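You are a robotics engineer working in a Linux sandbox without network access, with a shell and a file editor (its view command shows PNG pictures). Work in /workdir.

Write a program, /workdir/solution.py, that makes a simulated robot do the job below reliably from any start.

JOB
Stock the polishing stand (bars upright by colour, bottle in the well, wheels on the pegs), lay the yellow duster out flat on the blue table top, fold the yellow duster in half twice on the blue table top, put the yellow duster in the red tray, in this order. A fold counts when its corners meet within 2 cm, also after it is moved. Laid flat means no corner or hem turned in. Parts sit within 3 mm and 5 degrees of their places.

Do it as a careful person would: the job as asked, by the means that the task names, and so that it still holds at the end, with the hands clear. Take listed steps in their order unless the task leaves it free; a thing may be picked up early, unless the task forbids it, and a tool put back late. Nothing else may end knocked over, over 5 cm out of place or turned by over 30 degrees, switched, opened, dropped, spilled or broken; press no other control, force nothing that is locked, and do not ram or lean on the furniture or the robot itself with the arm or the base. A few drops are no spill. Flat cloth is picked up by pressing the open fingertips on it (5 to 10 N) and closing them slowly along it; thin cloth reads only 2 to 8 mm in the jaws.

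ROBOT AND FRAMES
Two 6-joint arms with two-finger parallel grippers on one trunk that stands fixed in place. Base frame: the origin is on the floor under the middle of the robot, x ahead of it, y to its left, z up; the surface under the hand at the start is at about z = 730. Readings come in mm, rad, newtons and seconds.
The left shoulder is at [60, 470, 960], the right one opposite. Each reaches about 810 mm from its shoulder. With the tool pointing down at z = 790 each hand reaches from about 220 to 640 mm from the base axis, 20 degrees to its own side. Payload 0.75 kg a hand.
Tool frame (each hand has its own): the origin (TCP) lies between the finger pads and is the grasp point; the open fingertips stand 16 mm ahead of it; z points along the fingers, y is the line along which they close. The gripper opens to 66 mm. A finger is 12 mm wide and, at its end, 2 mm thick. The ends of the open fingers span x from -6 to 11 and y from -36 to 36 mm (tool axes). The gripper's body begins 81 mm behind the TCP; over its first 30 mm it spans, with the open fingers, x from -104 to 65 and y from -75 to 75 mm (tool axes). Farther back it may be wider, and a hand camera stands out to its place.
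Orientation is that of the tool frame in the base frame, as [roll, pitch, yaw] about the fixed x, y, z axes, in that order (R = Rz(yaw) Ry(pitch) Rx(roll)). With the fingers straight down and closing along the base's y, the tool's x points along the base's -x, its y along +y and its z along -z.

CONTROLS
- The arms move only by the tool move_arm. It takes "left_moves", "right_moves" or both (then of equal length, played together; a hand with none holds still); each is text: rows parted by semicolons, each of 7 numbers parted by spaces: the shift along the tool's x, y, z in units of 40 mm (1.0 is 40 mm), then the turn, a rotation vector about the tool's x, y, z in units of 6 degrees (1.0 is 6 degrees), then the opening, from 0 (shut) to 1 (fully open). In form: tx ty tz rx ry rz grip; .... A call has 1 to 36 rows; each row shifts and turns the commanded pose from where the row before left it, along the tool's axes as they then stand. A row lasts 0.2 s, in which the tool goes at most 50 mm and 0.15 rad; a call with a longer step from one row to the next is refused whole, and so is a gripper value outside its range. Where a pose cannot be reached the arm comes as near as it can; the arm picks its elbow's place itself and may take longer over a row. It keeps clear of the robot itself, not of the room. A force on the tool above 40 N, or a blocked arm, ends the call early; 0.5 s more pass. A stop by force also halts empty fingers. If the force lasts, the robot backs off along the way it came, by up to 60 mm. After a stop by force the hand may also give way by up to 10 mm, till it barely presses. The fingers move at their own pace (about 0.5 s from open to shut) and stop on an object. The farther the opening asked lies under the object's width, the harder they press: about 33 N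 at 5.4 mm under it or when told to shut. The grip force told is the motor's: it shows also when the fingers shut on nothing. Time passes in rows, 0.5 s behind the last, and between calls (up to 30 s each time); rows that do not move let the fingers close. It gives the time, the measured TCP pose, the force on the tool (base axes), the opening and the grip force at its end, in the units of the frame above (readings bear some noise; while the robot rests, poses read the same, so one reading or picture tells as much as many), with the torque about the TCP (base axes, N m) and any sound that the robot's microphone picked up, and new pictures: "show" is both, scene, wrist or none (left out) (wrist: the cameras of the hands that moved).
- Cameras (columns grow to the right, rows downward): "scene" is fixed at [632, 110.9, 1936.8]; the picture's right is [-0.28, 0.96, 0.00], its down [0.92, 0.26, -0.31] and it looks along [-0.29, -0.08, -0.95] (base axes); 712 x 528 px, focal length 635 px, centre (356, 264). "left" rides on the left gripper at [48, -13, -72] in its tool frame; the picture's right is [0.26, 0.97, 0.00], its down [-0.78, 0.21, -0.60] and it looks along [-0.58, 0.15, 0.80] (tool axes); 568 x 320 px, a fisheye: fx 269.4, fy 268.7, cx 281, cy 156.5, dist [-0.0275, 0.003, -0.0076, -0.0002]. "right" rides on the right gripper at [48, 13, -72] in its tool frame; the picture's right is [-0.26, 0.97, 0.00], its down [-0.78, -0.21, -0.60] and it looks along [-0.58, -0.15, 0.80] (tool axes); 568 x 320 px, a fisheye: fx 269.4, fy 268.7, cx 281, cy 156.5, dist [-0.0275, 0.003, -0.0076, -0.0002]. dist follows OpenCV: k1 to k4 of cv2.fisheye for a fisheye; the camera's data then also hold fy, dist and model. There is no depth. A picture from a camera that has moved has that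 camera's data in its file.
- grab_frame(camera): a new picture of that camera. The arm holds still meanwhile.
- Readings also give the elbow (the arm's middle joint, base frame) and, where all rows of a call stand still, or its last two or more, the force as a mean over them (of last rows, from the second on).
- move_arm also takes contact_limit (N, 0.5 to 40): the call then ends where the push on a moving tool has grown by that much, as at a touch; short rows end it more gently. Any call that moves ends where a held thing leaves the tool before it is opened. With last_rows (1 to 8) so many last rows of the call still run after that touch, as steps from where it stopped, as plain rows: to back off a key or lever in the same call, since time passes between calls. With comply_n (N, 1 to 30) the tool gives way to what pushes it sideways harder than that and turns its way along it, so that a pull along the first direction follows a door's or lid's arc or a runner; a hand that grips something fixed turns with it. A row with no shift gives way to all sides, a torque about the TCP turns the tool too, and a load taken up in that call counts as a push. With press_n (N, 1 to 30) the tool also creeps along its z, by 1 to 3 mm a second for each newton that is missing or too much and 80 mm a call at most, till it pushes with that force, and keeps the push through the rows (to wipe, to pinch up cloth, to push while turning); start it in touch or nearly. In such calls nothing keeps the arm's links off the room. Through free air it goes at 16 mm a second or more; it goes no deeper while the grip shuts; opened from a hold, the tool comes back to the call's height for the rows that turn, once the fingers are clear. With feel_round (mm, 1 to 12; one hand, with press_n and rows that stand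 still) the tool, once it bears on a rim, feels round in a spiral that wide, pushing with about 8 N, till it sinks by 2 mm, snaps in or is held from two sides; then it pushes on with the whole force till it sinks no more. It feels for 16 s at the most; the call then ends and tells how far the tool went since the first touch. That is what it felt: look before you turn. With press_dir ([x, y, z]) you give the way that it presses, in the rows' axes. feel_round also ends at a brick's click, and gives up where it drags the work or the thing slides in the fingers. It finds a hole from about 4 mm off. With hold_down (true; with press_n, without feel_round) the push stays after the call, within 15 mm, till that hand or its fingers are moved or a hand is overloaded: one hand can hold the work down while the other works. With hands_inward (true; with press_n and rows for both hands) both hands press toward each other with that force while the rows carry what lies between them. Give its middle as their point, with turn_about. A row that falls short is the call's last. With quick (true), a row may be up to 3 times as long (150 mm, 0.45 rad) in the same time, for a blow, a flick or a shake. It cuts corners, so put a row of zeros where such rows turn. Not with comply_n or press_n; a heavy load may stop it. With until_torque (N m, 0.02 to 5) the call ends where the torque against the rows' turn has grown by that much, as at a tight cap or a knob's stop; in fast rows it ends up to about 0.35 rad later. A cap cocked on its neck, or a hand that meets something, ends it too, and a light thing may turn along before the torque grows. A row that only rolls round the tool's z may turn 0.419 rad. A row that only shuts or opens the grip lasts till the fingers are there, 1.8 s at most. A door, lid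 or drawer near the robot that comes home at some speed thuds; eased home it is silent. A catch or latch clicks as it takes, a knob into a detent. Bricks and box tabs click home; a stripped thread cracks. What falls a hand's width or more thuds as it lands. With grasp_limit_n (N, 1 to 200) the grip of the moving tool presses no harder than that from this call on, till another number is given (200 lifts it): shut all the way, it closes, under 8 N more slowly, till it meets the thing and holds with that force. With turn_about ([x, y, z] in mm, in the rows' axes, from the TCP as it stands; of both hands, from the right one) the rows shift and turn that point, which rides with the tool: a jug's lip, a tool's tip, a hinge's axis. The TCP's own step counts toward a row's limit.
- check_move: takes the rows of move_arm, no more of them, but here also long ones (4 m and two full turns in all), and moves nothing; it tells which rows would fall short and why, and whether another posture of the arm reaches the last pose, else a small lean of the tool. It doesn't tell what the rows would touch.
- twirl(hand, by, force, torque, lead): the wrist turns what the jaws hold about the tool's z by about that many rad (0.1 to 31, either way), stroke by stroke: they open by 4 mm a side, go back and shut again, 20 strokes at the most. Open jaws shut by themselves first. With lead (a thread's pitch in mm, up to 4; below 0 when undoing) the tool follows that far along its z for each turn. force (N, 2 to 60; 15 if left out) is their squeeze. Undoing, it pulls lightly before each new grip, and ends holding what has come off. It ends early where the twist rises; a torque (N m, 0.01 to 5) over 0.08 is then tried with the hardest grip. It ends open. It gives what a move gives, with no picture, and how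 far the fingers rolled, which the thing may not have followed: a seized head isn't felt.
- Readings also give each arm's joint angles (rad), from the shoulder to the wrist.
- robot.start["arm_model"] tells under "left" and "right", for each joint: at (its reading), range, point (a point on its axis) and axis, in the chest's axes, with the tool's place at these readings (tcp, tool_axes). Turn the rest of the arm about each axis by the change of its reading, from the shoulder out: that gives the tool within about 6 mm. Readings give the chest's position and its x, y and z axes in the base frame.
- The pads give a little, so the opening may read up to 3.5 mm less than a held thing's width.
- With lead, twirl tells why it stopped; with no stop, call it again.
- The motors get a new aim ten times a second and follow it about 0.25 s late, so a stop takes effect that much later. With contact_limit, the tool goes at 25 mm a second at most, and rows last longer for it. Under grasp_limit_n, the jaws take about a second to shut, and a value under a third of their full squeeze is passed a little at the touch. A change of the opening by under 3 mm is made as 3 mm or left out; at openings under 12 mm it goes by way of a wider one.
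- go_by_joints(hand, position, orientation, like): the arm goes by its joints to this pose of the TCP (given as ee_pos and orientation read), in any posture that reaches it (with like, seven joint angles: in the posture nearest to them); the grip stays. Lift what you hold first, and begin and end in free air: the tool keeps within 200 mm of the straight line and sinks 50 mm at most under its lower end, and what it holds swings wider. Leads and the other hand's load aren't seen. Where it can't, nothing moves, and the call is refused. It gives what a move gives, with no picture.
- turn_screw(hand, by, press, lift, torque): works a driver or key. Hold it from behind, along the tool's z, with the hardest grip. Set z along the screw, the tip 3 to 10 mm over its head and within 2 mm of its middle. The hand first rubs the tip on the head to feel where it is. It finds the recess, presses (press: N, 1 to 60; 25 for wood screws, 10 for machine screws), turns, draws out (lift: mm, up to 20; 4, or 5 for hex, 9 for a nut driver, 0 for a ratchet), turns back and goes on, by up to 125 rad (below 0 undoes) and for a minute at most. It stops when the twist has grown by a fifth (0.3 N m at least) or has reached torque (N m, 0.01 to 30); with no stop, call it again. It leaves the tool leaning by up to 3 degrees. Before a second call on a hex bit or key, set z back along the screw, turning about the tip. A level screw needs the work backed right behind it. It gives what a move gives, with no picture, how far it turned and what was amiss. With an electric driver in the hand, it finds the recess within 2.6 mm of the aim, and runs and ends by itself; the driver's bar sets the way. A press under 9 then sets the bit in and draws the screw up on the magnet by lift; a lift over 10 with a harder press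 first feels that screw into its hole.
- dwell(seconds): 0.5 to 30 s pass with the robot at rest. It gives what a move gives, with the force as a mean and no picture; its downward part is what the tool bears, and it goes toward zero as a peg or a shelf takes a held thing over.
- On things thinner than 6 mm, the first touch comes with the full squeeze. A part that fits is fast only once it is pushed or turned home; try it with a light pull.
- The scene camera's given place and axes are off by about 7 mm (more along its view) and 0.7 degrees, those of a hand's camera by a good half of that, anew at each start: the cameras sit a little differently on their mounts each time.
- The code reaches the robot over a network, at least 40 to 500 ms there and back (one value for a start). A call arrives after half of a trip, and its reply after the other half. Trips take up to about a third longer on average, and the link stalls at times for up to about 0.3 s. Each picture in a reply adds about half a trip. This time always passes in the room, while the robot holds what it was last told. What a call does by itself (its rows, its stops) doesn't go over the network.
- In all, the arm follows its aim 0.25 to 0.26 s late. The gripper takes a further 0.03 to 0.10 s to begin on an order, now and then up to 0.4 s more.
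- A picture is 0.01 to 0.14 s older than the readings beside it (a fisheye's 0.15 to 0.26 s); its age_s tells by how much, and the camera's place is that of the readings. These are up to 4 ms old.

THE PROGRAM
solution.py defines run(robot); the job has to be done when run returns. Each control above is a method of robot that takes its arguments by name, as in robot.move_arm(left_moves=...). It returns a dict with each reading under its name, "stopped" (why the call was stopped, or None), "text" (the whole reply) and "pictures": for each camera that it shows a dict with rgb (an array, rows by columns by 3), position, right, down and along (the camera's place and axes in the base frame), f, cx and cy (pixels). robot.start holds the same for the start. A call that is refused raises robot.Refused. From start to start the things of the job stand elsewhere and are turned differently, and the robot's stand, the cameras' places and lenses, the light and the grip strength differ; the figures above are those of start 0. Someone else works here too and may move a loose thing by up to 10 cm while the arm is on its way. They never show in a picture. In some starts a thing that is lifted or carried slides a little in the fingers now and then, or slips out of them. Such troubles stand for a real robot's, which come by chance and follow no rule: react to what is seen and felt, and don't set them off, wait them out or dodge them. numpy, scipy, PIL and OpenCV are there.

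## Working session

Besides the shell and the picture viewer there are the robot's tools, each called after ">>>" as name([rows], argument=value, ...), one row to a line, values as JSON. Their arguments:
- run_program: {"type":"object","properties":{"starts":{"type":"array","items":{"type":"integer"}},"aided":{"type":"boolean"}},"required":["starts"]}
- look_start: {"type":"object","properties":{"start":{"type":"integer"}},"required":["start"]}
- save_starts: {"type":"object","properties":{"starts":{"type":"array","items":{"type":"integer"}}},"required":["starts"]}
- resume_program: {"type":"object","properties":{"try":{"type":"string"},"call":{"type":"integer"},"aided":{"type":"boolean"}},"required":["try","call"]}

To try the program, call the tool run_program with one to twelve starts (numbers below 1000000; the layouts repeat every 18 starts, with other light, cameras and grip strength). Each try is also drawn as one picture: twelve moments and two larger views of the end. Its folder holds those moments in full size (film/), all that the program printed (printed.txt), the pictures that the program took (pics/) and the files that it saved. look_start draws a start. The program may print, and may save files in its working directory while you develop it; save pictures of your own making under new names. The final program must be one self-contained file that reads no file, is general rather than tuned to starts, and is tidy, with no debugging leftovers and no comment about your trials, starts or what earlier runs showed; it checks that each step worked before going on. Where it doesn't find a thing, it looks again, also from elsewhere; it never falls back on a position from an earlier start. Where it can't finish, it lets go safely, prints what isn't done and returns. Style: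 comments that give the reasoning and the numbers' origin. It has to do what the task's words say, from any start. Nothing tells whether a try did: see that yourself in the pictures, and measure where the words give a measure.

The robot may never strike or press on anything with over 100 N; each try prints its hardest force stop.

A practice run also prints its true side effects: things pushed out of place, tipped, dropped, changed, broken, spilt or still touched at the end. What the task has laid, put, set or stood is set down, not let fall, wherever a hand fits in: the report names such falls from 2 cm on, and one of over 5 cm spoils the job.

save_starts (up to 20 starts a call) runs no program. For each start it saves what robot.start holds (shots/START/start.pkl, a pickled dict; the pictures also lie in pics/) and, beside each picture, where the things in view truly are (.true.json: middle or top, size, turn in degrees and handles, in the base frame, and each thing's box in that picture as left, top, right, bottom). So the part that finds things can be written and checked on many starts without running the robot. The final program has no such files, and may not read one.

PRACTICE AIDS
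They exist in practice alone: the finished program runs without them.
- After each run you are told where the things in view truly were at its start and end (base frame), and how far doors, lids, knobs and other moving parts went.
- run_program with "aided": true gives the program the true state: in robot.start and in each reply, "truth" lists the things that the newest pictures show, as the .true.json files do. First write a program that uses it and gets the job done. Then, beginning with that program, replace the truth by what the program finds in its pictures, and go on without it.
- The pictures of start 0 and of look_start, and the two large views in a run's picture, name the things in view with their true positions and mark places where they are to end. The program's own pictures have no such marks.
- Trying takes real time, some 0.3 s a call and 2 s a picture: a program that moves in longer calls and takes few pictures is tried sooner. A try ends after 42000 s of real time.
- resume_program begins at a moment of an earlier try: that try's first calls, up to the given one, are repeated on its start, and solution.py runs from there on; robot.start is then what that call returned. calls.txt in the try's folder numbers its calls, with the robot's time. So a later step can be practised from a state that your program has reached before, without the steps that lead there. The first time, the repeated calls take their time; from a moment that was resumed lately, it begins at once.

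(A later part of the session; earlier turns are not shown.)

```bash
cd /workdir; cp -r src src_old3
python3 - <<'E'
import re
p='/workdir/src/55_cloth.py'; s=open(p).read()
s=s.replace('''    def __init__(self, point, legs, bow):
        self.point, self.legs, self.bow = point, legs, bow
''','''    def __init__(self, point, legs, bow, view):
        self.point, self.legs = point, legs
''')
s=s.replace('''        self.doubt = abs(self.angle - np.pi / 2) / (10 * DEG) + bow / 2

''','''        self.doubt = abs(self.angle - np.pi / 2) / (10 * DEG) + bow / 2
        # Folds make corners too, but mostly blunt ones, and their bulges are unevenly lit.
        grid = np.array([(a, b, 1) for a in range(5, 50, 3) for b in range(5, 50, 3) if a + b < 62], float)
        shade = np.log(view.colours(view.project(grid @ [[*legs[0], 0], [*legs[1], 0], at(point, 2)]), 0.5)[:, :2].mean(1) + 4)
        uneven = np.std(shade - grid @ np.linalg.lstsq(grid, shade, rcond=None)[0])
        self.chance = 1 / (1 + np.exp(max(0.0, self.angle - np.pi / 2) / (10 * DEG)) * (uneven / 0.06) ** 1.6)

''')
s=s.replace("(u, v), max(bow, blunt / 3)))","(u, v), max(bow, blunt / 3), self.view))")
a=s.index('    def hems(self'); b=s.index('    def rectangle(self')
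s=s[:a]+'''    def hems(self):
        """The straight stretches of the outline that begin at a corner, the most promising first."""
        corners, found = [corner for corner in self.corners() if corner.doubt < 4.5], []
        for corner, side in itertools.product(corners, (1, -1)):
            first = np.argmin(norm(self.outline - corner.point))
            indices = (first + side * np.arange(int((SIDE + 24) / STEP))) % len(self.outline)
            run = self.outline[indices] - corner.point
            for k in range(len(run) - 1, int(SHORTEST_HEM / STEP), -1):
                way, length = unit(run[k]), norm(run[k])
                if (np.abs(cross(run[:k], way)).max() < 4 + length / 30 and way @ corner.legs[side < 0] > np.cos(20 * DEG)
                        and length > SHORTEST_HEM and self.free[indices[:k]].mean() > 0.8):
                    partners = [other for other in corners if norm(other.point - corner.point - run[k]) < 28
                                and norm(other.point - corner.point) > SIDE - 30]
                    found.append(Hem(corner, partners[0].point if partners else corner.point + run[k], side,
                                     bool(partners)))
                    break
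        return sorted(found, key=lambda hem: -hem.length * (1 if hem.whole else hem.corner.chance ** 0.5))

'''+s[b:]
s=s.replace('''class Cloth:
''','''class Hem:
    """A straight stretch of the outline from a corner on; a whole one ends at the next corner."""

    def __init__(self, corner, end, side, whole):
        self.corner, self.end, self.whole = corner, end, whole
        self.way, self.length = unit(end - corner.point), norm(end - corner.point)
        self.inward = side * left_of(self.way)


class Cloth:
''')
s=s.replace('''STEP = 2.0
''','''STEP = 2.0
SHORTEST_HEM = 85.0                     # on less there is no room for both hands
''')
open(p,'w').write(s)

p='/workdir/src/60_hands.py'; s=open(p).read()
a=s.index('def tips_at('); b=s.index('def tips(arm)')
s=s[:a]+'''def tips_at(point, heading, lean=0.0, pitch=0.0, roll=0.0):
    """A hand with its fingertips at a point, and the ridge in its jaws along `heading`. The fingers swing from
    straight down by `lean` along the ridge, which leaves the jaws level, and then by `pitch` to its left."""
    R = rot(pitch * rot_z(heading)[:, 0]) @ hand_turn(heading, lean) @ rot_z(-roll)
    return Pose(point - R @ PINCH, R)


def reaching(arm, point, heading, least=-np.inf, roll=0.0):
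    """Such poses for each of the TILTS in the arm's plane, with no less lean than `least`."""
    off = bearing(arm, point) - heading
    leans = np.maximum(least, np.arcsin(np.sin(TILTS) * np.cos(off)))
    pitches = np.arctan(np.tan(TILTS) * np.sin(off))
    return [tips_at(point, heading, lean, pitch, roll) for lean, pitch in zip(leans, pitches)]


def least_lean(apart):
    """Hands that face each other have to lean apart by so much, or their brackets meet."""
    return min(36 * DEG, (255 - apart) * 0.22 * DEG)


'''+s[b:]
s=s.replace("CARRY_LEANS = np.arange(-24, 79, 3) * DEG","TILTS = np.arange(-24, 79, 3) * DEG")
a=s.index('def reaches('); b=s.index('    def check_hold(')
s=s[:a]+'''def hands_gap(a, b):
    """Between two hands at these poses."""
    return cdist(a(HAND_SHAPE), b(HAND_SHAPE)).min()


def paced(stations, speed):
    """One row of numbers for each row of a move through these stations."""
    lengths = np.r_[0, np.cumsum(norm(np.diff(stations, axis=0)) + 1e-3)]
    marks = lengths[-1] * np.r_[0, eased(lengths[-1] / speed)]
    return np.array([np.interp(marks, lengths, column) for column in np.transpose(stations)]).T


def laying(run, length):
    """(way gone, height) for laying down what hangs `length` below the fingertips, on a run of that length.

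    The lower hem touches down at once and is swept along the table, so that it trails and can't turn
    under. Then the hands come down on the arc on which a chain that drags on the table is just taut.
    """
    return [(20, 0.85 * length), (run - 0.68 * length - 12, 0.78 * length), (run - 0.46 * length - 12, 0.66 * length),
            (run - 0.27 * length - 12, 0.47 * length), (run - 0.09 * length - 12, 0.22 * length + 6), (run, 24), (run, 8)]


class Pincher(Stocker):

    def carried(self, arm, options):
        """A path through one of each row's poses: it tilts the hand as little and as smoothly as the reach and
        the things around allow. The first row of `options` is where the hand stands."""
        offs = np.array([rotvec(arm.pose.R @ pose.R.T) for pose in options[0]])
        first = np.argmin(norm(offs))
        columns, body = self.obstacles(), hand_points(8)
        change = np.abs(TILTS - TILTS[:, None])
        change += 99 * (change > 7 * DEG)
        totals, rows, choices = 9 * change[first], [], []
        for k, poses in enumerate(options[1:], 1):
            askew = rot(offs[first] * max(0.0, 1 - k / 12))     # what the hand is turned otherwise goes out on the way
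            rows.append([Pose(pose(PINCH) - askew @ pose.R @ PINCH, askew @ pose.R) for pose in poses])
            costs = 0.3 * np.abs(TILTS) + [100 * max(0.0, 0.05 - arm.room(pose)) + 0.3 * max(0.0, 15 - min(
                columns.clearance(pose(body)), pose(HAND_BODY)[:, 2].min() - TABLE_Z)) for pose in rows[-1]]
            choices.append((totals + change).argmin(1))
            totals = (totals + change).min(1) + costs
        path, k = [], totals.argmin()
        for poses, choice in zip(rows[::-1], choices[::-1]):
            path.insert(0, poses[k])
            k = choice[k]
        gap, room = min(columns.clearance(pose(body)) for pose in path), min(arm.room(pose) for pose in path)
        if gap < 8 or room < 0: note("CARRY TIGHT", arm.name, gap, room)
        return path

    def carry(self, arm, points, heading=None, speed=22.0):
        """Take the fingertips through the points. The hand ends turned to `heading`, or else in line with the arm."""
        points = paced([tips(arm), *points], speed)
        near, far = bearing(arm, points[0]), bearing(arm, points[-1])
        headings = np.linspace(near + wrap(heading_of(arm.pose) - near),
                               far + (0.0 if heading is None else wrap(heading - far)), len(points))
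        self.bear({arm: self.carried(arm, [reaching(arm, *row) for row in zip(points, headings)])})

    def carry_both(self, middles, apart, speed=22.0, toe=0.0):
        """Take the middle between both hands' fingertips through the points. On the way the hands get side by
        side and so far apart. With `toe` they turn the ends of what they hold away from the robot."""
        left, right = tips(self.left), tips(self.right)
        yaws = np.linspace(wrap(angle_of(left - right) - np.pi / 2), 0, len(middles) + 1)
        spans = np.linspace(norm(left - right), apart, len(middles) + 1)
        stations = paced(np.c_[[(left + right) / 2, *middles], 200 * yaws, spans], speed)    # a turn counts 200 mm a rad
        paths = {}
        for arm, side in zip(self.arms, (1, -1)):
            roll = -side * toe + np.pi * (arm.pose.R[:, 0] @ (right - left) * side > 0)
            paths[arm] = self.carried(arm, [
                reaching(arm, (x, y, z) + side * span / 2 * rot_z(turn / 200)[:, 1], turn / 200 - side * np.pi / 2,
                         least_lean(span), roll) for x, y, z, turn, span in stations])
        gap = min(hands_gap(a, b) for a, b in zip(*paths.values()))
        if gap < 15: note("HANDS TIGHT", gap)
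        self.bear(paths)

    def bear(self, paths):
        if self.play(paths):
            raise Lost
        self.check_hold(*paths)

'''+s[b:]
a=s.index('    def drape('); b=s.index('    def pinch_pose(')
s=s[:a]+s[b:]
a=s.index('    def pinch_pose('); b=s.index('    def pinch(self')
s=s[:a]+'''    def pinch_options(self, arm, spot, headings, span):
        """(cost, pose) for all ways to pinch at a spot with one of these headings. Upright is best."""
        columns, points, point = self.obstacles(), hand_points(span), at(spot, 0)
        options = []
        for heading, lean in itertools.product(headings, np.arange(-36, 37, 4) * DEG):
            pose = tips_at(point, heading, lean)
            if min(arm.room(pose), arm.room(hovering(pose, 75))) > 0.02:
                gap = min(columns.clearance(pose(points)), columns.clearance(hovering(pose, 75)(points)))
                if gap > 4:
                    options.append((2 * abs(lean) + lean ** 2 - min(gap, 20) / 20, pose))
        return options

    def pinch_pose(self, arm, spot, along=None, give=0.0, span=SPAN):
        """The best pose for pinching at a spot, or None. The ridge that the jaws raise is to run within
        `give` of the direction `along`, if there is one."""
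        ahead, options = bearing(arm, spot), [(np.inf, None)]
        base = ahead if along is None else angle_of(along)
        for heading in base + np.arange(0, 360, 10) * DEG:
            off, miss = abs(wrap(heading - ahead)), 0.0 if along is None else abs(wrap(heading - base, np.pi))
            if off < 100 * DEG and miss < give + 1e-6:
                options += [(cost + miss + 0.25 * off, pose) for cost, pose in self.pinch_options(arm, spot, [heading], span)]
        return min(options, key=lambda option: option[0])[1]

    def pair_poses(self, spots, span=SPAN):
        """Both hands' poses for pinching at {arm: spot}, with a ridge from hand to hand; or None.

        The hands face each other. One may also turn its shorter back to the other, if its wrist turns so far."""
        options = []
        for arm in self.arms:
            facing = angle_of(spots[self.other(arm)] - spots[arm])
            options.append(self.pinch_options(arm, spots[arm], [facing], span))
            if 0 < -np.sign(arm.shoulder[1]) * wrap(facing - bearing(arm, spots[arm])) and FLIPS:
                options[-1] += [(cost + 1, pose) for cost, pose in self.pinch_options(arm, spots[arm], [facing + np.pi], span)]
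        for (_, left), (_, right) in sorted(itertools.product(*options), key=lambda pair: pair[0][0] + pair[1][0]):
            if all(hands_gap(left, pose) > 20 for pose in (right, hovering(right, 38), hovering(right, 75))):
                return {self.left: left, self.right: right}
        return None

'''+s[b:]
a=s.index('\n    def tauten(')
s=s[:a]
s=s.replace("TILTS = np","FLIPS = True\nTILTS = np")
open(p,'w').write(s)
p='/workdir/src/00_head.py'; s=open(p).read()
s=s.replace("from scipy.spatial.transform","from scipy.spatial.distance import cdist\nfrom scipy.spatial.transform")
open(p,'w').write(s)
E
grep -n "def hovering" -A6 src/*.py; cat build.py
```

```text
src/50_stock.py:34:def hovering(tool, height):
src/50_stock.py-35-    """The tool drawn back along the fingers till their tips are so high over the table."""
src/50_stock.py-36-    tips = tool((TIP_X, 0, TIP))[2] - TABLE_Z
src/50_stock.py-37-    return tool.backed(max(0.0, height - tips) / -tool.R[2, 2])
src/50_stock.py-38-
src/50_stock.py-39-
src/50_stock.py-40-class Seat:
import sys,glob
parts=sorted(glob.glob('/workdir/src/*.py'))
txt='\n\n'.join(open(p).read().strip('\n')+'\n' for p in parts)
if len(sys.argv)>1:
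    txt+='\n\n'+open('/workdir/dev/debug.py').read()+'\n\n'+open(sys.argv[1]).read()
open('/workdir/solution.py','w').write(txt)
open('/workdir/dev/lib.py','w').write('\n\n'.join(open(p).read() for p in parts))
```

```bash
cd /workdir; cat > src/70_duster.py <<'E'
# ---------------------------------------------------------------- spreading the duster

X, Y = np.eye(2)
# A hem is pinched with one finger on the bare table, so that no strip is left over that could turn under.
HEM_SPAN, HEM_DEPTH, HEM_END = 32.0, 12.0, 15.0
HANG = SIDE - 24                        # of the duster below two such pinches
GRAB = 27.0                             # a tip that may be anything is pinched this far in
TOE = 15 * DEG                          # bows the hanging duster so that its lower corners point away from the robot


class Spreader(Pincher):

    @property
    def bed(self):
        """The middle of the duster's place: between stand and tray, as near as platform and table allow."""
        near = max(PLATFORM_X + 72, self.table.p[0] - TABLE_HALF[0] + 20)
        stand = self.stand(box_points(*STAND_BOX))[:, 1].max()
        # The right arm runs out of reach when the table stands far to the left, so keep to the stand's side.
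        return np.array([near + SIDE / 2, min(stand + SIDE / 2 + 34, (stand + self.tray(TRAY)[:, 1].min()) / 2)])

    @property
    def farthest(self):
        """How far ahead the fingertips may go, for the rails on the wall."""
        return self.table.p[0] + TABLE_HALF[0] - 46

    def duster(self, height=2.0):
        """The duster's outline in a new picture from above."""
        for _ in range(3):
            view = self.look()
            cloth = cloth_in(view, height)
            if cloth:
                self.find_tray(view)
                return cloth
        raise Lost

    def within_reach(self, middle, apart):
        """Whether both hands, side by side, reach so far apart about this point."""
        return all(max(map(arm.room, reaching(arm, middle + side * apart / 2 * np.r_[Y, 0], -side * np.pi / 2,
                                              least_lean(apart)))) > 0.03 for arm, side in zip(self.arms, (1, -1)))

    def hoist(self, middle, apart, height, toe=0.0):
        """Lift what both hands hold, by way of the duster's place, till it hangs free at `middle`."""
        here, via = (tips(self.left) + tips(self.right))[:2] / 2, np.array([self.bed[0], middle[1]])
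        self.carry_both([at((2 * here + via) / 3, 0.55 * height), at((via + middle) / 2, height + 25)], apart, toe=toe)
        self.carry_both([at(middle, height + 4)], apart, toe=toe)

    def corner_pose(self, arm, corner):
        """A pinch whose ridge runs along one of the corner's hems; along the diagonal it often won't rise."""
        for leg, across in (corner.legs, corner.legs[::-1]):
            spot = corner.point + 18 * leg + 21 * across if corner.clean else corner.inside(GRAB)
            pose = self.pinch_pose(arm, spot, leg, 10 * DEG if corner.clean else 30 * DEG)
            if pose:
                return pose
        return None

    def hem_poses(self, cloth, hem):
        """Both hands' poses at the ends of a hem, and whether the duster then lies beyond them; or None."""
        spots = [cloth.nearest(point) + HEM_DEPTH * hem.inward
                 for point in (hem.corner.point + HEM_END * hem.way, hem.end - HEM_END * hem.way)]
        # Of a hem that runs straight ahead either end may go to either hand: the right has less reach.
        for right, left in sorted((spots, spots[::-1]), key=lambda pair: (pair[0] - pair[1]) @ (0.4, 1)):
            poses = unit(left - right)[1] > -0.35 and self.pair_poses({self.left: left, self.right: right}, HEM_SPAN)
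            if poses:
                return poses, cross(hem.inward, left - right) > 0
        return None

    def lay_back(self, apart, y):
        """Let the duster hang from both hands and lay it on its place, from the far edge to the near one."""
        end = np.array([self.bed[0] - SIDE / 2 + 18, y])
        longest = np.hypot(HANG, max(0.0, SIDE - 2 * HEM_END - apart))
        run = min(longest + 80, self.farthest - end[0])
        while run > HANG and not self.within_reach(at(end + run * X, longest), apart):
            run -= 5
        self.hoist(end + run * X, apart, longest, TOE)
        cloth_truth(self, "sheet")
        note("run", run, apart)
        self.carry_both([at(end + (run - step) * X, height) for step, height in laying(run, HANG)], apart, 17, TOE)
        cloth_truth(self, "laid")
        self.let_go(*self.arms)

    def sweep_out(self, apart):
        """Lift what both hands hold and sweep it forward, so that its lower hem trails flat on the robot's side.

        The right hand can't come down beside the stand, so it lets go half way, and the left sets the duster down.
        """
        start = self.bed - (SIDE / 2 + 10) * X
        run = min(HANG + 76, self.farthest - start[0])
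        self.hoist(start, apart, np.hypot(HANG, max(0.0, SIDE - 2 * HEM_END - apart)), -TOE)
        cloth_truth(self, "sheet")
        stations = [at(start + step * X, height) for step, height in laying(run, HANG)]
        self.carry_both(stations[:4], apart, 17, -TOE)
        self.hold_still({self.right: 30.0}, 2)
        self.carry(self.left, [point + apart / 2 * np.r_[Y, 0] for point in stations[4:]], -np.pi / 3, 17)
        cloth_truth(self, "laid")
        self.let_go(*self.arms)

    def trail(self, cloth):
        """Hang the duster from one point, which untangles it, and drag it away from the robot.

        What hangs lowest is always one of its own corners, and that comes to trail on the table.
        """
        corners = sorted(cloth.corners(), key=lambda corner: -corner.chance)
        for arm in self.arms:
            poses = itertools.chain((self.corner_pose(arm, corner) for corner in corners), [self.pinch_pose(arm, cloth.middle)])
            pose = next(filter(None, poses), None)
            if pose:
                break
        self.pinch(arm, pose)
        if arm is self.right:       # only fetch it
            spot = self.bed - (60, 60)
            return self.carry(arm, [tips(arm) + 380 * UP, at(spot, 380), at(spot, 15)])
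        start, end = self.bed - (150, 215), np.array([min(self.bed[0] + 190, self.farthest - 25), self.bed[1] + 95])
        self.carry(arm, [tips(arm) + 200 * UP, at((start + self.bed) / 2, 400), at(start, 400)])
        cloth_truth(self, "hung!")
        self.carry(arm, [at(start + part * (end - start), height)
                         for part, height in ((0.05, 335), (0.55, 265), (0.85, 170), (1, 90), (1, 15))])
        self.let_go(arm)

    def put_down(self, arm):
        """Lower what a hand holds onto the duster's place, clear of stand and tray, and let go."""
        low, high = ((-100, -80), (100, 130)) if arm is self.left else ((-110, -130), (-60, -100))
        spot, height = np.clip(tips(arm)[:2], self.bed + low, self.bed + high), tips(arm)[2] - TABLE_Z
        try:
            if holding(arm) and height > 32:
                self.carry(arm, [at(spot, max(60, 0.7 * height)), at(spot, 15)])
        except Lost:
            pass
        self.let_go(arm)

    def release(self):
        """Put down whatever the hands hold, and take them out of the picture. The left has more reach and goes last."""
        if holding(self.left) and self.right.width < 16:
            self.let_go(self.right)
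            self.park(self.right)
        for arm in sorted(self.arms, key=holding):
            if arm.width < 16:
                self.put_down(arm)
            self.park(arm)

    def spread(self, rounds=12):
        """Lay the duster out flat. Returns its outline.

        Held at a corner and at a point of its hem, the duster hangs with that corner's other hem free, and
        so that shows whole when it is laid. Swept forward by a long hem, it shows its whole near hem.
        By that it is laid out: a pinched corner keeps its direction in the jaws, so it has to go in front.
        """
        done = ""
        for _ in range(rounds):
            try:
                cloth = self.duster()
                cloth_truth(self, "SPREAD?")
                note("RECT", cloth.frame()[2], cloth.shortfall(cloth.rectangle()), cloth.area ** .5, [(round(float(k.doubt), 1), round(float(k.chance), 1)) for k in cloth.corners() if k.doubt < 4.5],
                     [(round(h.length), h.whole) for h in cloth.hems()])
                checkpoint(self)
                if cloth.flat():
                    return cloth
                # A duster that lies double can pass for a smaller one, time after time.
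                stuck = len(done.split("T")[-1]) >= (3 if cloth.area < 0.55 * SIDE ** 2 else 9)
                hem, poses, beyond = self.best_hem(cloth) if not stuck else (None,) * 3
                if not hem:
                    done += "T"
                    self.trail(cloth)
                else:
                    final = hem.whole and beyond and not done.endswith("LL")
                    done += "L" if final else "S" if hem.length > 215 else "W"
                    note("HEM", hem.corner.point, hem.end, hem.corner.chance, beyond)
                    for arm, pose in poses.items():
                        self.pinch(arm, pose, HEM_SPAN)
                    apart = norm(tips(self.left) - tips(self.right)) - 3
                    if done[-1] == "S":
                        self.sweep_out(apart)
                    else:
                        spare = max(0.0, SIDE - 2 * HEM_END - apart)        # of the held hem, beyond the second hand
                        on_right = norm(tips(self.right)[:2] - hem.corner.point) < hem.length / 2
                        self.lay_back(apart, self.bed[1] - spare * (0.5 if on_right else 0.2))
                note("DID", done)
            except Lost:
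                note("LOST", done, [l.split(", in ")[1] for l in traceback.format_exc().split("\n") if ", in " in l][1:])
            self.release()
        raise Failed("the duster is not laid out flat")

    def best_hem(self, cloth):
        """The hem to take next, the hands' poses, and whether the duster lies beyond them; or three times None."""
        hems = [hem for hem in cloth.hems() if hem.whole or hem.corner.chance > 0.25]
        hems.sort(key=lambda hem: -hem.inward[0] if hem.whole else 1)
        for hem in hems:
            grip = self.hem_poses(cloth, hem)
            if grip:
                return (hem, *grip)
        return None, None, None
E
python3 - <<'E'
p='/workdir/src/80_fold.py'; s=open(p).read()
s=s.replace('''        end, run, headings = self.bed - (SIDE / 2 - 45) * X, HALF_HANG + 70, self.facing(SIDE)
        self.carry({arm: [tips(arm) + 150 * UP, at(spot - 10 * X, 160), at(spot, HALF_HANG + 8)]
                    for arm, spot in self.pair(end + run * X, apart).items()}, headings, 15)
        cloth_truth(self, "hung!")
        self.drape(self.pair(end, apart), -X, run, HALF_HANG, headings)
''','''        end, run = self.bed - (SIDE / 2 - 45) * X, HALF_HANG + 70
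        self.carry_both([at(middle, 150), at(end + (run - 10) * X, 160), at(end + run * X, HALF_HANG + 8)], apart, 15)
        cloth_truth(self, "hung!")
        self.carry_both([at(end + (run - step) * X, height) for step, height in laying(run, HALF_HANG)], apart, 17)
        cloth_truth(self, "laid")
''')
s=s.replace('''        headings, end, run = {arm: 0.0}, np.array([spot[0] + 10, self.bed[1] + 110]), HALF_HANG + 70
        self.carry({arm: [at(spot, 150), at(end - (run - 10) * Y, 160), at(end - run * Y, HALF_HANG + 8)]}, headings, 15)
        cloth_truth(self, "hung!")
        self.drape({arm: end}, Y, run, HALF_HANG, headings, 10)
''','''        end, run = np.array([spot[0] + 10, self.bed[1] + 110]), HALF_HANG + 70
        self.carry(arm, [at(spot, 150), at(end - (run - 10) * Y, 160), at(end - run * Y, HALF_HANG + 8)], 0.0, 15)
        cloth_truth(self, "hung!")
        self.carry(arm, [at(end - (run - step) * Y, height + 2) for step, height in laying(run, HALF_HANG)], 0.0, 17)
        cloth_truth(self, "laid")
''')
s=s.replace('''        headings, end = {arm: self.tray.yaw}, self.tray.p[:2] + 50 * way
        self.carry({arm: [at(tips(arm)[:2] - 20 * across, 100), at(tips(arm)[:2] - 40 * across, 180),
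                          at(end - 150 * way, 180)]}, headings, 15)
        cloth_truth(self, "hung!")
        self.carry({arm: [at(end - step * way, height) for step, height in ((130, 157), (97, 107), (37, 67), (18, 30), (0, 14))]},
                   headings, 15)
''','''        end = self.tray.p[:2] + 50 * way
        self.carry(arm, [at(tips(arm)[:2] - 20 * across, 100), at(tips(arm)[:2] - 40 * across, 180),
                         at(end - 150 * way, 180)], self.tray.yaw, 15)
        cloth_truth(self, "hung!")
        self.carry(arm, [at(end - step * way, height) for step, height in ((130, 157), (97, 107), (37, 67), (18, 30), (0, 14))],
                   self.tray.yaw, 15)
''')
open(p,'w').write(s)
E
python3 build.py; cat > dev/dry.py <<'E'
"""dry run helpers: restore a checkpoint with a fake robot that follows paths exactly"""
from off import *
import types
def restore(path):
    w=Folder.__new__(Folder); w.left=Arm.__new__(Arm); w.right=Arm.__new__(Arm); w.arms=(w.left,w.right); w.sightings=[]
    class U(pickle.Unpickler):
        def persistent_load(s,i): return Pose(i[1],i[2]) if i[0]=='Pose' else getattr(w,i[1]) if i[0]=='Arm' else Part(i[1],Pose(i[2],i[3])) if i[0]=='Part' else None
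    d=U(open(path,'rb')).load(); w.__dict__.update(d['w'])
    for k,v in d['arms'].items(): getattr(w,k).__dict__.update(v)
    w.truth=d['truth']; w.log=[]
    def play(paths,openings=None,pressing=False,**o):
        for arm,path in paths.items():
            qs=np.array([arm.q]+[arm.solve(p) for p in path]); jump=np.abs(np.diff(qs,axis=0)).max()
            if jump>0.5: print('   JUMP',arm.name,jump.round(2))
            arm.read_q=arm.solve(path[-1])-arm.offset
            if openings and arm in openings: arm.width=arm.opening=max(2.5,np.atleast_1d(openings[arm])[-1])
        w.log.append(paths)
    def still(openings,rows=1,**o):
        for arm,v in openings.items(): arm.width=arm.opening=max(2.5,np.atleast_1d(v)[-1])
    w.play=play; w.hold_still=still; w.press=lambda arm,f,way: play({arm:[arm.pose.raised(-9)]})
    return w
def note(*a):
    if a[0] not in ('pressed','pinched') or (a[0]=='pressed' and VERB): print('  ',*[('%.2f'%x if isinstance(x,float) else x) for x in a])
VERB=False
lib.note=note
import traceback; lib.traceback=traceback
E
cat > dev/t21.py <<'E'
from dry import *
import time,dry
for d in sorted(glob.glob('/workdir/runs/029*')+glob.glob('/workdir/runs/019*')+glob.glob('/workdir/runs/013*')):
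    cks=sorted(glob.glob(d+'/ck*.pkl')); L=open(d+'/out.txt').read().split('\n')
    ns=[int(l[1:].split()[0]) for l in L if ' CLOTH ' in l]
    if not cks: continue
    n=ns[0] if ns else max(int(f[-7:-4]) for f in glob.glob(d+'/v*.pkl'))
    try: v=load(d+'/v%03d.pkl'%n)
    except Exception: continue
    c=cloth_in(v); w=restore(cks[0])
    T=np.array([t for t in v.truth if t['name']=='yellow duster'][0]['own_corners'])
    print(d[-11:],w.table.p[:2],[('T' if min(norm(T-at(h.corner.point,2)))<14 else 'f',round(h.length),round(h.corner.chance,2),bool(w.hem_poses(c,h))) for h in c.hems()])
E
cd dev; time python3 t21.py | sed 's/np.float64//g'
```

```text
Traceback (most recent call last):
  File "/workdir/dev/t21.py", line 12, in <module>
    print(d[-11:],w.table.p[:2],[('T' if min(norm(T-at(h.corner.point,2)))<14 else 'f',round(h.length),round(h.corner.chance,2),bool(w.hem_poses(c,h))) for h in c.hems()])
                                                                                                                                     ~~~~~~~~~~~^^^^^
  File "/workdir/dev/lib.py", line 1909, in hem_poses
    poses = unit(left - right)[1] > -0.35 and self.pair_poses({self.left: left, self.right: right}, HEM_SPAN)
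                                              ~~~~~~~~~~~~~~~^^^^^^^^^^^^^^^^^^^^^^^^^^^^^^^^^^^^^^^^^^^^^^^^
  File "/workdir/dev/lib.py", line 1819, in pair_poses
    options.append(self.pinch_options(arm, spots[arm], [facing], span))
                   ~~~~~~~~~~~~~~~~~~^^^^^^^^^^^^^^^^^^^^^^^^^^^^^^^^^
  File "/workdir/dev/lib.py", line 1791, in pinch_options
    columns, points, point = self.obstacles(), hand_points(span), at(spot, 0)
                             ~~~~~~~~~~~~~~^^
  File "/workdir/dev/lib.py", line 1120, in obstacles
    columns += [(self.tray * Pose(R=rot_z(k * np.pi / 2)) * Pose((TRAY_HALF - 3, 0, 0)), (3, TRAY_HALF), 0, TRAY_RIM)
                 ~~~~~~~~~~^~~~~~~~~~~~~~~~~~~~~~~~~~~~~~
TypeError: unsupported operand type(s) for *: 'NoneType' and 'Pose'

real	0m0.810s
user	0m0.815s
sys	0m0.087s
```

```bash
cd /workdir/dev; sed -i 's/    T=np.array(\[t for/    if getattr(w,"tray",None) is None: w.find_tray(v)\n    T=np.array([t for/' t21.py; time python3 t21.py | sed 's/np.float64//g'; grep -n "def find_tray" -A25 ../src/*.py
```

```text
/013_start0 [487.7  78.4] [('T', 125, (0.68), False), ('f', 140, (0.51), False), ('T', 89, (0.68), False), ('f', 116, (0.08), False), ('f', 85, (0.14), False)]
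/013_start1 [443.9  32. ] [('f', 174, (0.22), True), ('f', 170, (0.21), True), ('f', 175, (0.06), True), ('f', 173, (0.06), True), ('f', 116, (0.08), False)]
/013_start3 [487.4 231.4] [('T', 132, (0.65), False), ('f', 124, (0.04), False), ('f', 111, (0.04), False)]
/013_start7 [394.2  79.7] [('T', 118, (0.73), False), ('T', 90, (0.73), True), ('f', 137, (0.15), False), ('f', 127, (0.1), True), ('f', 107, (0.02), False), ('f', 93, (0.02), False)]
019_start12 [403.1  32.1] [('T', 156, (0.49), True), ('f', 113, (0.01), False)]
019_start17 [493.1 227.4] [('T', 113, (0.85), False), ('T', 89, (0.85), False), ('f', 159, (0.09), False), ('f', 150, (0.09), False), ('f', 114, (0.02), False), ('f', 108, (0.02), False)]
/019_start2 [438.9 129.3] [('f', 185, (0.13), False), ('f', 186, (0.03), False), ('f', 141, (0.03), False)]
/019_start4 [493.9 130.6] [('T', 173, (0.47), False), ('f', 179, (0.11), False), ('f', 99, (0.31), False), ('f', 165, (0.11), False)]
/019_start6 [449.8 128.3] [('f', 164, (0.11), False)]
/019_start9 [438.   30.7] [('T', 117, (0.82), False), ('f', 157, (0.39), True), ('f', 167, (0.04), True), ('f', 111, (0.02), False), ('f', 97, (0.02), False)]
/029_start0 [489.7  80. ] [('T', 125, (0.69), False), ('f', 140, (0.5), False), ('T', 89, (0.69), False), ('f', 115, (0.08), False), ('f', 85, (0.13), False)]
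029_start12 [402.6  32.1] [('T', 155, (0.5), True), ('f', 113, (0.01), False)]
/029_start2 [438.4 129.8] [('f', 187, (0.14), False), ('f', 186, (0.03), False), ('f', 141, (0.03), False)]
/029_start3 [487.4 232. ] [('T', 132, (0.63), False), ('f', 124, (0.04), False), ('f', 111, (0.04), False)]
/029_start7 [394.1  79.7] [('T', 118, (0.73), False), ('T', 90, (0.73), False), ('f', 137, (0.15), False), ('f', 128, (0.1), True), ('f', 108, (0.02), False), ('f', 93, (0.02), False)]
/029_start8 [488.1 182.4] [('f', 147, (0.17), False), ('f', 128, (0.17), False), ('f', 141, (0.13), False), ('f', 112, (0.06), False), ('f', 95, (0.06), False)]
../src/40_parts.py:166:    def find_tray(self, view):
../src/40_parts.py-167-        """The tray is the one large red thing on the table. True if it is found."""
../src/40_parts.py-168-        for blob, area in patches(view, "red", self.over_table(view.spots(), 10)):
../src/40_parts.py-169-            if area > 15000:
../src/40_parts.py-170-                outline, (x, y, _) = Outline(view, blob), view.lift(mask_pixels(blob).mean(0), 10)
../src/40_parts.py-171-                fits = [outline.fit(TRAY, lambda v: on_table(x + v[0], y + v[1], yaw + v[2]), (40, 40, 1.0))
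../src/40_parts.py-172-                        for yaw in (0.0, 45 * DEG)]
../src/40_parts.py-173-                best = max(fits, key=lambda pose: outline.match(pose(TRAY)))
../src/40_parts.py-174-                if outline.match(best(TRAY)) > 0.85:
../src/40_parts.py-175-                    self.tray = on_table(*best.p[:2], wrap(best.yaw, np.pi / 2))
../src/40_parts.py-176-                    return True
../src/40_parts.py-177-        return False
../src/40_parts.py-178-
../src/40_parts.py-179-    def on_stand(self, points, margin=0.0):
../src/40_parts.py-180-        return (np.abs(self.stand.inv()(points)[..., :2]) < np.add(PLATE_HALF, margin)).all(-1)
../src/40_parts.py-181-
../src/40_parts.py-182-    def parts_seen(self, view):
../src/40_parts.py-183-        region = self.over_table(view.spots(), 10) | self.over_table(view.spots(80), 10)
../src/40_parts.py-184-        stand = view.silhouette(self.stand(box_points(*STAND_BOX)))
../src/40_parts.py-185-        for body in [part.points for part in self.seated] + [self.tray(TRAY)]:
../src/40_parts.py-186-            region &= ~grown(view.silhouette(body), 3)
../src/40_parts.py-187-        region &= ~grown(grown(view.painted("yellow"), -1), 4)      # the duster's shaded folds look brown
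../src/40_parts.py-188-        seen = []
../src/40_parts.py-189-        for colour, kind in KINDS.items():
../src/40_parts.py-190-            found = []
../src/40_parts.py-191-            for blob, area in patches(view, colour, region & ~grown(stand, 2) if kind == "wheel" else region):
real	0m3.077s
user	0m3.075s
sys	0m0.164s
```

```bash
cd /workdir/dev; cat > t22.py <<'E'
from dry import *
import time,dry
for name in ('029_start3/ck217','029_start12/ck180','029_start7/ck335','029_start0/ck178'):
    print('=====',name)
    w=restore('/workdir/runs/%s.pkl'%name); b=w.bed; print('bed',b,'far',w.farthest)
    d,n=name.split('/ck'); c=cloth_in(load('/workdir/runs/%s/v%s.pkl'%(d,n)))
    t=time.time(); print('trail'); w.trail(c); w.release(); print('  t',round(time.time()-t,1))
    for tag,p,ang,L in [('W',(-65,-130),0,85),('W',(-65,-130),90,85),('W',(-65,-130),45,100),('W',(-30,-60),110,75),('W',(-30,-60),10,150),
                        ('S',(-130,-135),0,250),('S',(-130,100),0,250),('S',(140,-130),90,250),('L',(-120,-130),90,260),('L',(-60,-130),110,260)]:
        a=b+p; e=a+L*rot_z(ang*DEG)[:2,0]; t=time.time()
        poses=w.pair_poses({w.right:a,w.left:e},HEM_SPAN)
        print(tag,p,ang,L,poses and [(round(heading_of(q)/DEG),round(np.arccos(min(1,-q.R[2,2]))/DEG)) for q in poses.values()])
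        if not poses: continue
        for arm,pose in poses.items(): w.pinch(arm,pose,HEM_SPAN)
        w.log=[]
        if tag=='S': w.sweep_out(L-3)
        else: w.lay_back(L-3,b[1]-0.5*max(0,262-L))
        w.release()
E
time python3 t22.py 2>&1 | grep -v "laid\|sheet\|hung"
```

```text
===== 029_start3/ck217
bed [413.4 232. ] far 681.3831909736746
trail
  t 1.2
W (-65, -130) 0 85 None
W (-65, -130) 90 85 [(90, 0), (90, 20)]
   run 321.00 82
W (-65, -130) 45 100 [(45, 0), (45, 20)]
   run 324.72 97
W (-30, -60) 110 75 None
W (-30, -60) 10 150 None
S (-130, -135) 0 250 None
S (-130, 100) 0 250 None
S (140, -130) 90 250 None
L (-120, -130) 90 260 [(-90, 0), (90, 12)]
   run 328.05 257
   CARRY TIGHT right 2.15 0.04
L (-60, -130) 110 260 [(-70, 16), (110, 32)]
   run 328.05 257
   CARRY TIGHT right 2.15 0.04
===== 029_start12/ck180
bed [400.   32.2] far 596.6227046522863
trail
   CARRY TIGHT left -26.33 0.03
  t 1.1
W (-65, -130) 0 85 None
W (-65, -130) 90 85 [(90, 4), (90, 16)]
   CARRY TIGHT left -10.24 0.04
   CARRY TIGHT right -15.61 0.44
   run 324.62 82
   CARRY TIGHT left -13.63 0.05
W (-65, -130) 45 100 None
W (-30, -60) 110 75 [(110, 4), (110, 20)]
   CARRY TIGHT left -11.58 0.08
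   CARRY TIGHT right -15.61 0.45
   run 324.62 72
   CARRY TIGHT left -12.28 0.05
W (-30, -60) 10 150 None
S (-130, -135) 0 250 None
S (-130, 100) 0 250 None
S (140, -130) 90 250 None
L (-120, -130) 90 260 [(-90, 0), (90, 0)]
   CARRY TIGHT left 3.66 0.21
   run 324.62 257
L (-60, -130) 110 260 [(-70, 36), (110, 0)]
   CARRY TIGHT left 3.66 0.21
   run 324.62 257
===== 029_start7/ck335
bed [400.   79.5] far 588.054508054476
trail
   CARRY TIGHT left -28.99 0.04
  t 1.1
W (-65, -130) 0 85 None
W (-65, -130) 90 85 [(90, 4), (90, 16)]
   CARRY TIGHT left -34.86 0.37
   CARRY TIGHT right -22.94 0.32
   run 316.05 82
   CARRY TIGHT left -14.86 0.04
   CARRY TIGHT right 2.69 0.04
W (-65, -130) 45 100 [(45, 0), (45, 16)]
   CARRY TIGHT left -32.47 0.33
   CARRY TIGHT right -21.91 0.33
   run 316.05 97
   CARRY TIGHT left -13.94 0.04
   CARRY TIGHT right 4.28 0.05
W (-30, -60) 110 75 [(110, 4), (110, 20)]
   CARRY TIGHT left -35.27 0.32
   CARRY TIGHT right -18.31 0.35
   run 316.05 72
   CARRY TIGHT left -13.82 0.04
W (-30, -60) 10 150 [(-170, 24), (10, 16)]
   HANDS TIGHT 7.27
   CARRY TIGHT left -11.08 0.45
   CARRY TIGHT right -0.40 0.31
   run 316.05 147
S (-130, -135) 0 250 None
S (-130, 100) 0 250 None
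S (140, -130) 90 250 None
L (-120, -130) 90 260 [(-90, 0), (90, 0)]
   CARRY TIGHT left -6.15 0.43
   run 316.05 257
L (-60, -130) 110 260 [(-70, 36), (110, 0)]
   CARRY TIGHT left -6.15 0.43
   run 316.05 257
===== 029_start0/ck178
bed [415.7  79.9] far 683.7260062530868
trail
  t 1.1
W (-65, -130) 0 85 None
W (-65, -130) 90 85 [(90, 4), (90, 16)]
   CARRY TIGHT left 5.88 0.07
   run 396.00 82
   CARRY TIGHT left 3.86 0.04
W (-65, -130) 45 100 [(45, 0), (45, 16)]
   CARRY TIGHT left 3.75 0.10
   run 394.72 97
   CARRY TIGHT left 3.29 0.05
W (-30, -60) 110 75 [(110, 4), (110, 20)]
   run 396.00 72
   CARRY TIGHT left 3.45 0.04
W (-30, -60) 10 150 [(-170, 32), (10, 12)]
   HANDS TIGHT 6.37
   run 371.63 147
S (-130, -135) 0 250 None
S (-130, 100) 0 250 None
S (140, -130) 90 250 None
L (-120, -130) 90 260 [(-90, 0), (90, 0)]
   run 348.05 257
L (-60, -130) 110 260 [(-70, 16), (110, 0)]
   run 348.05 257
real	0m41.549s
user	0m41.669s
sys	0m0.074s
```

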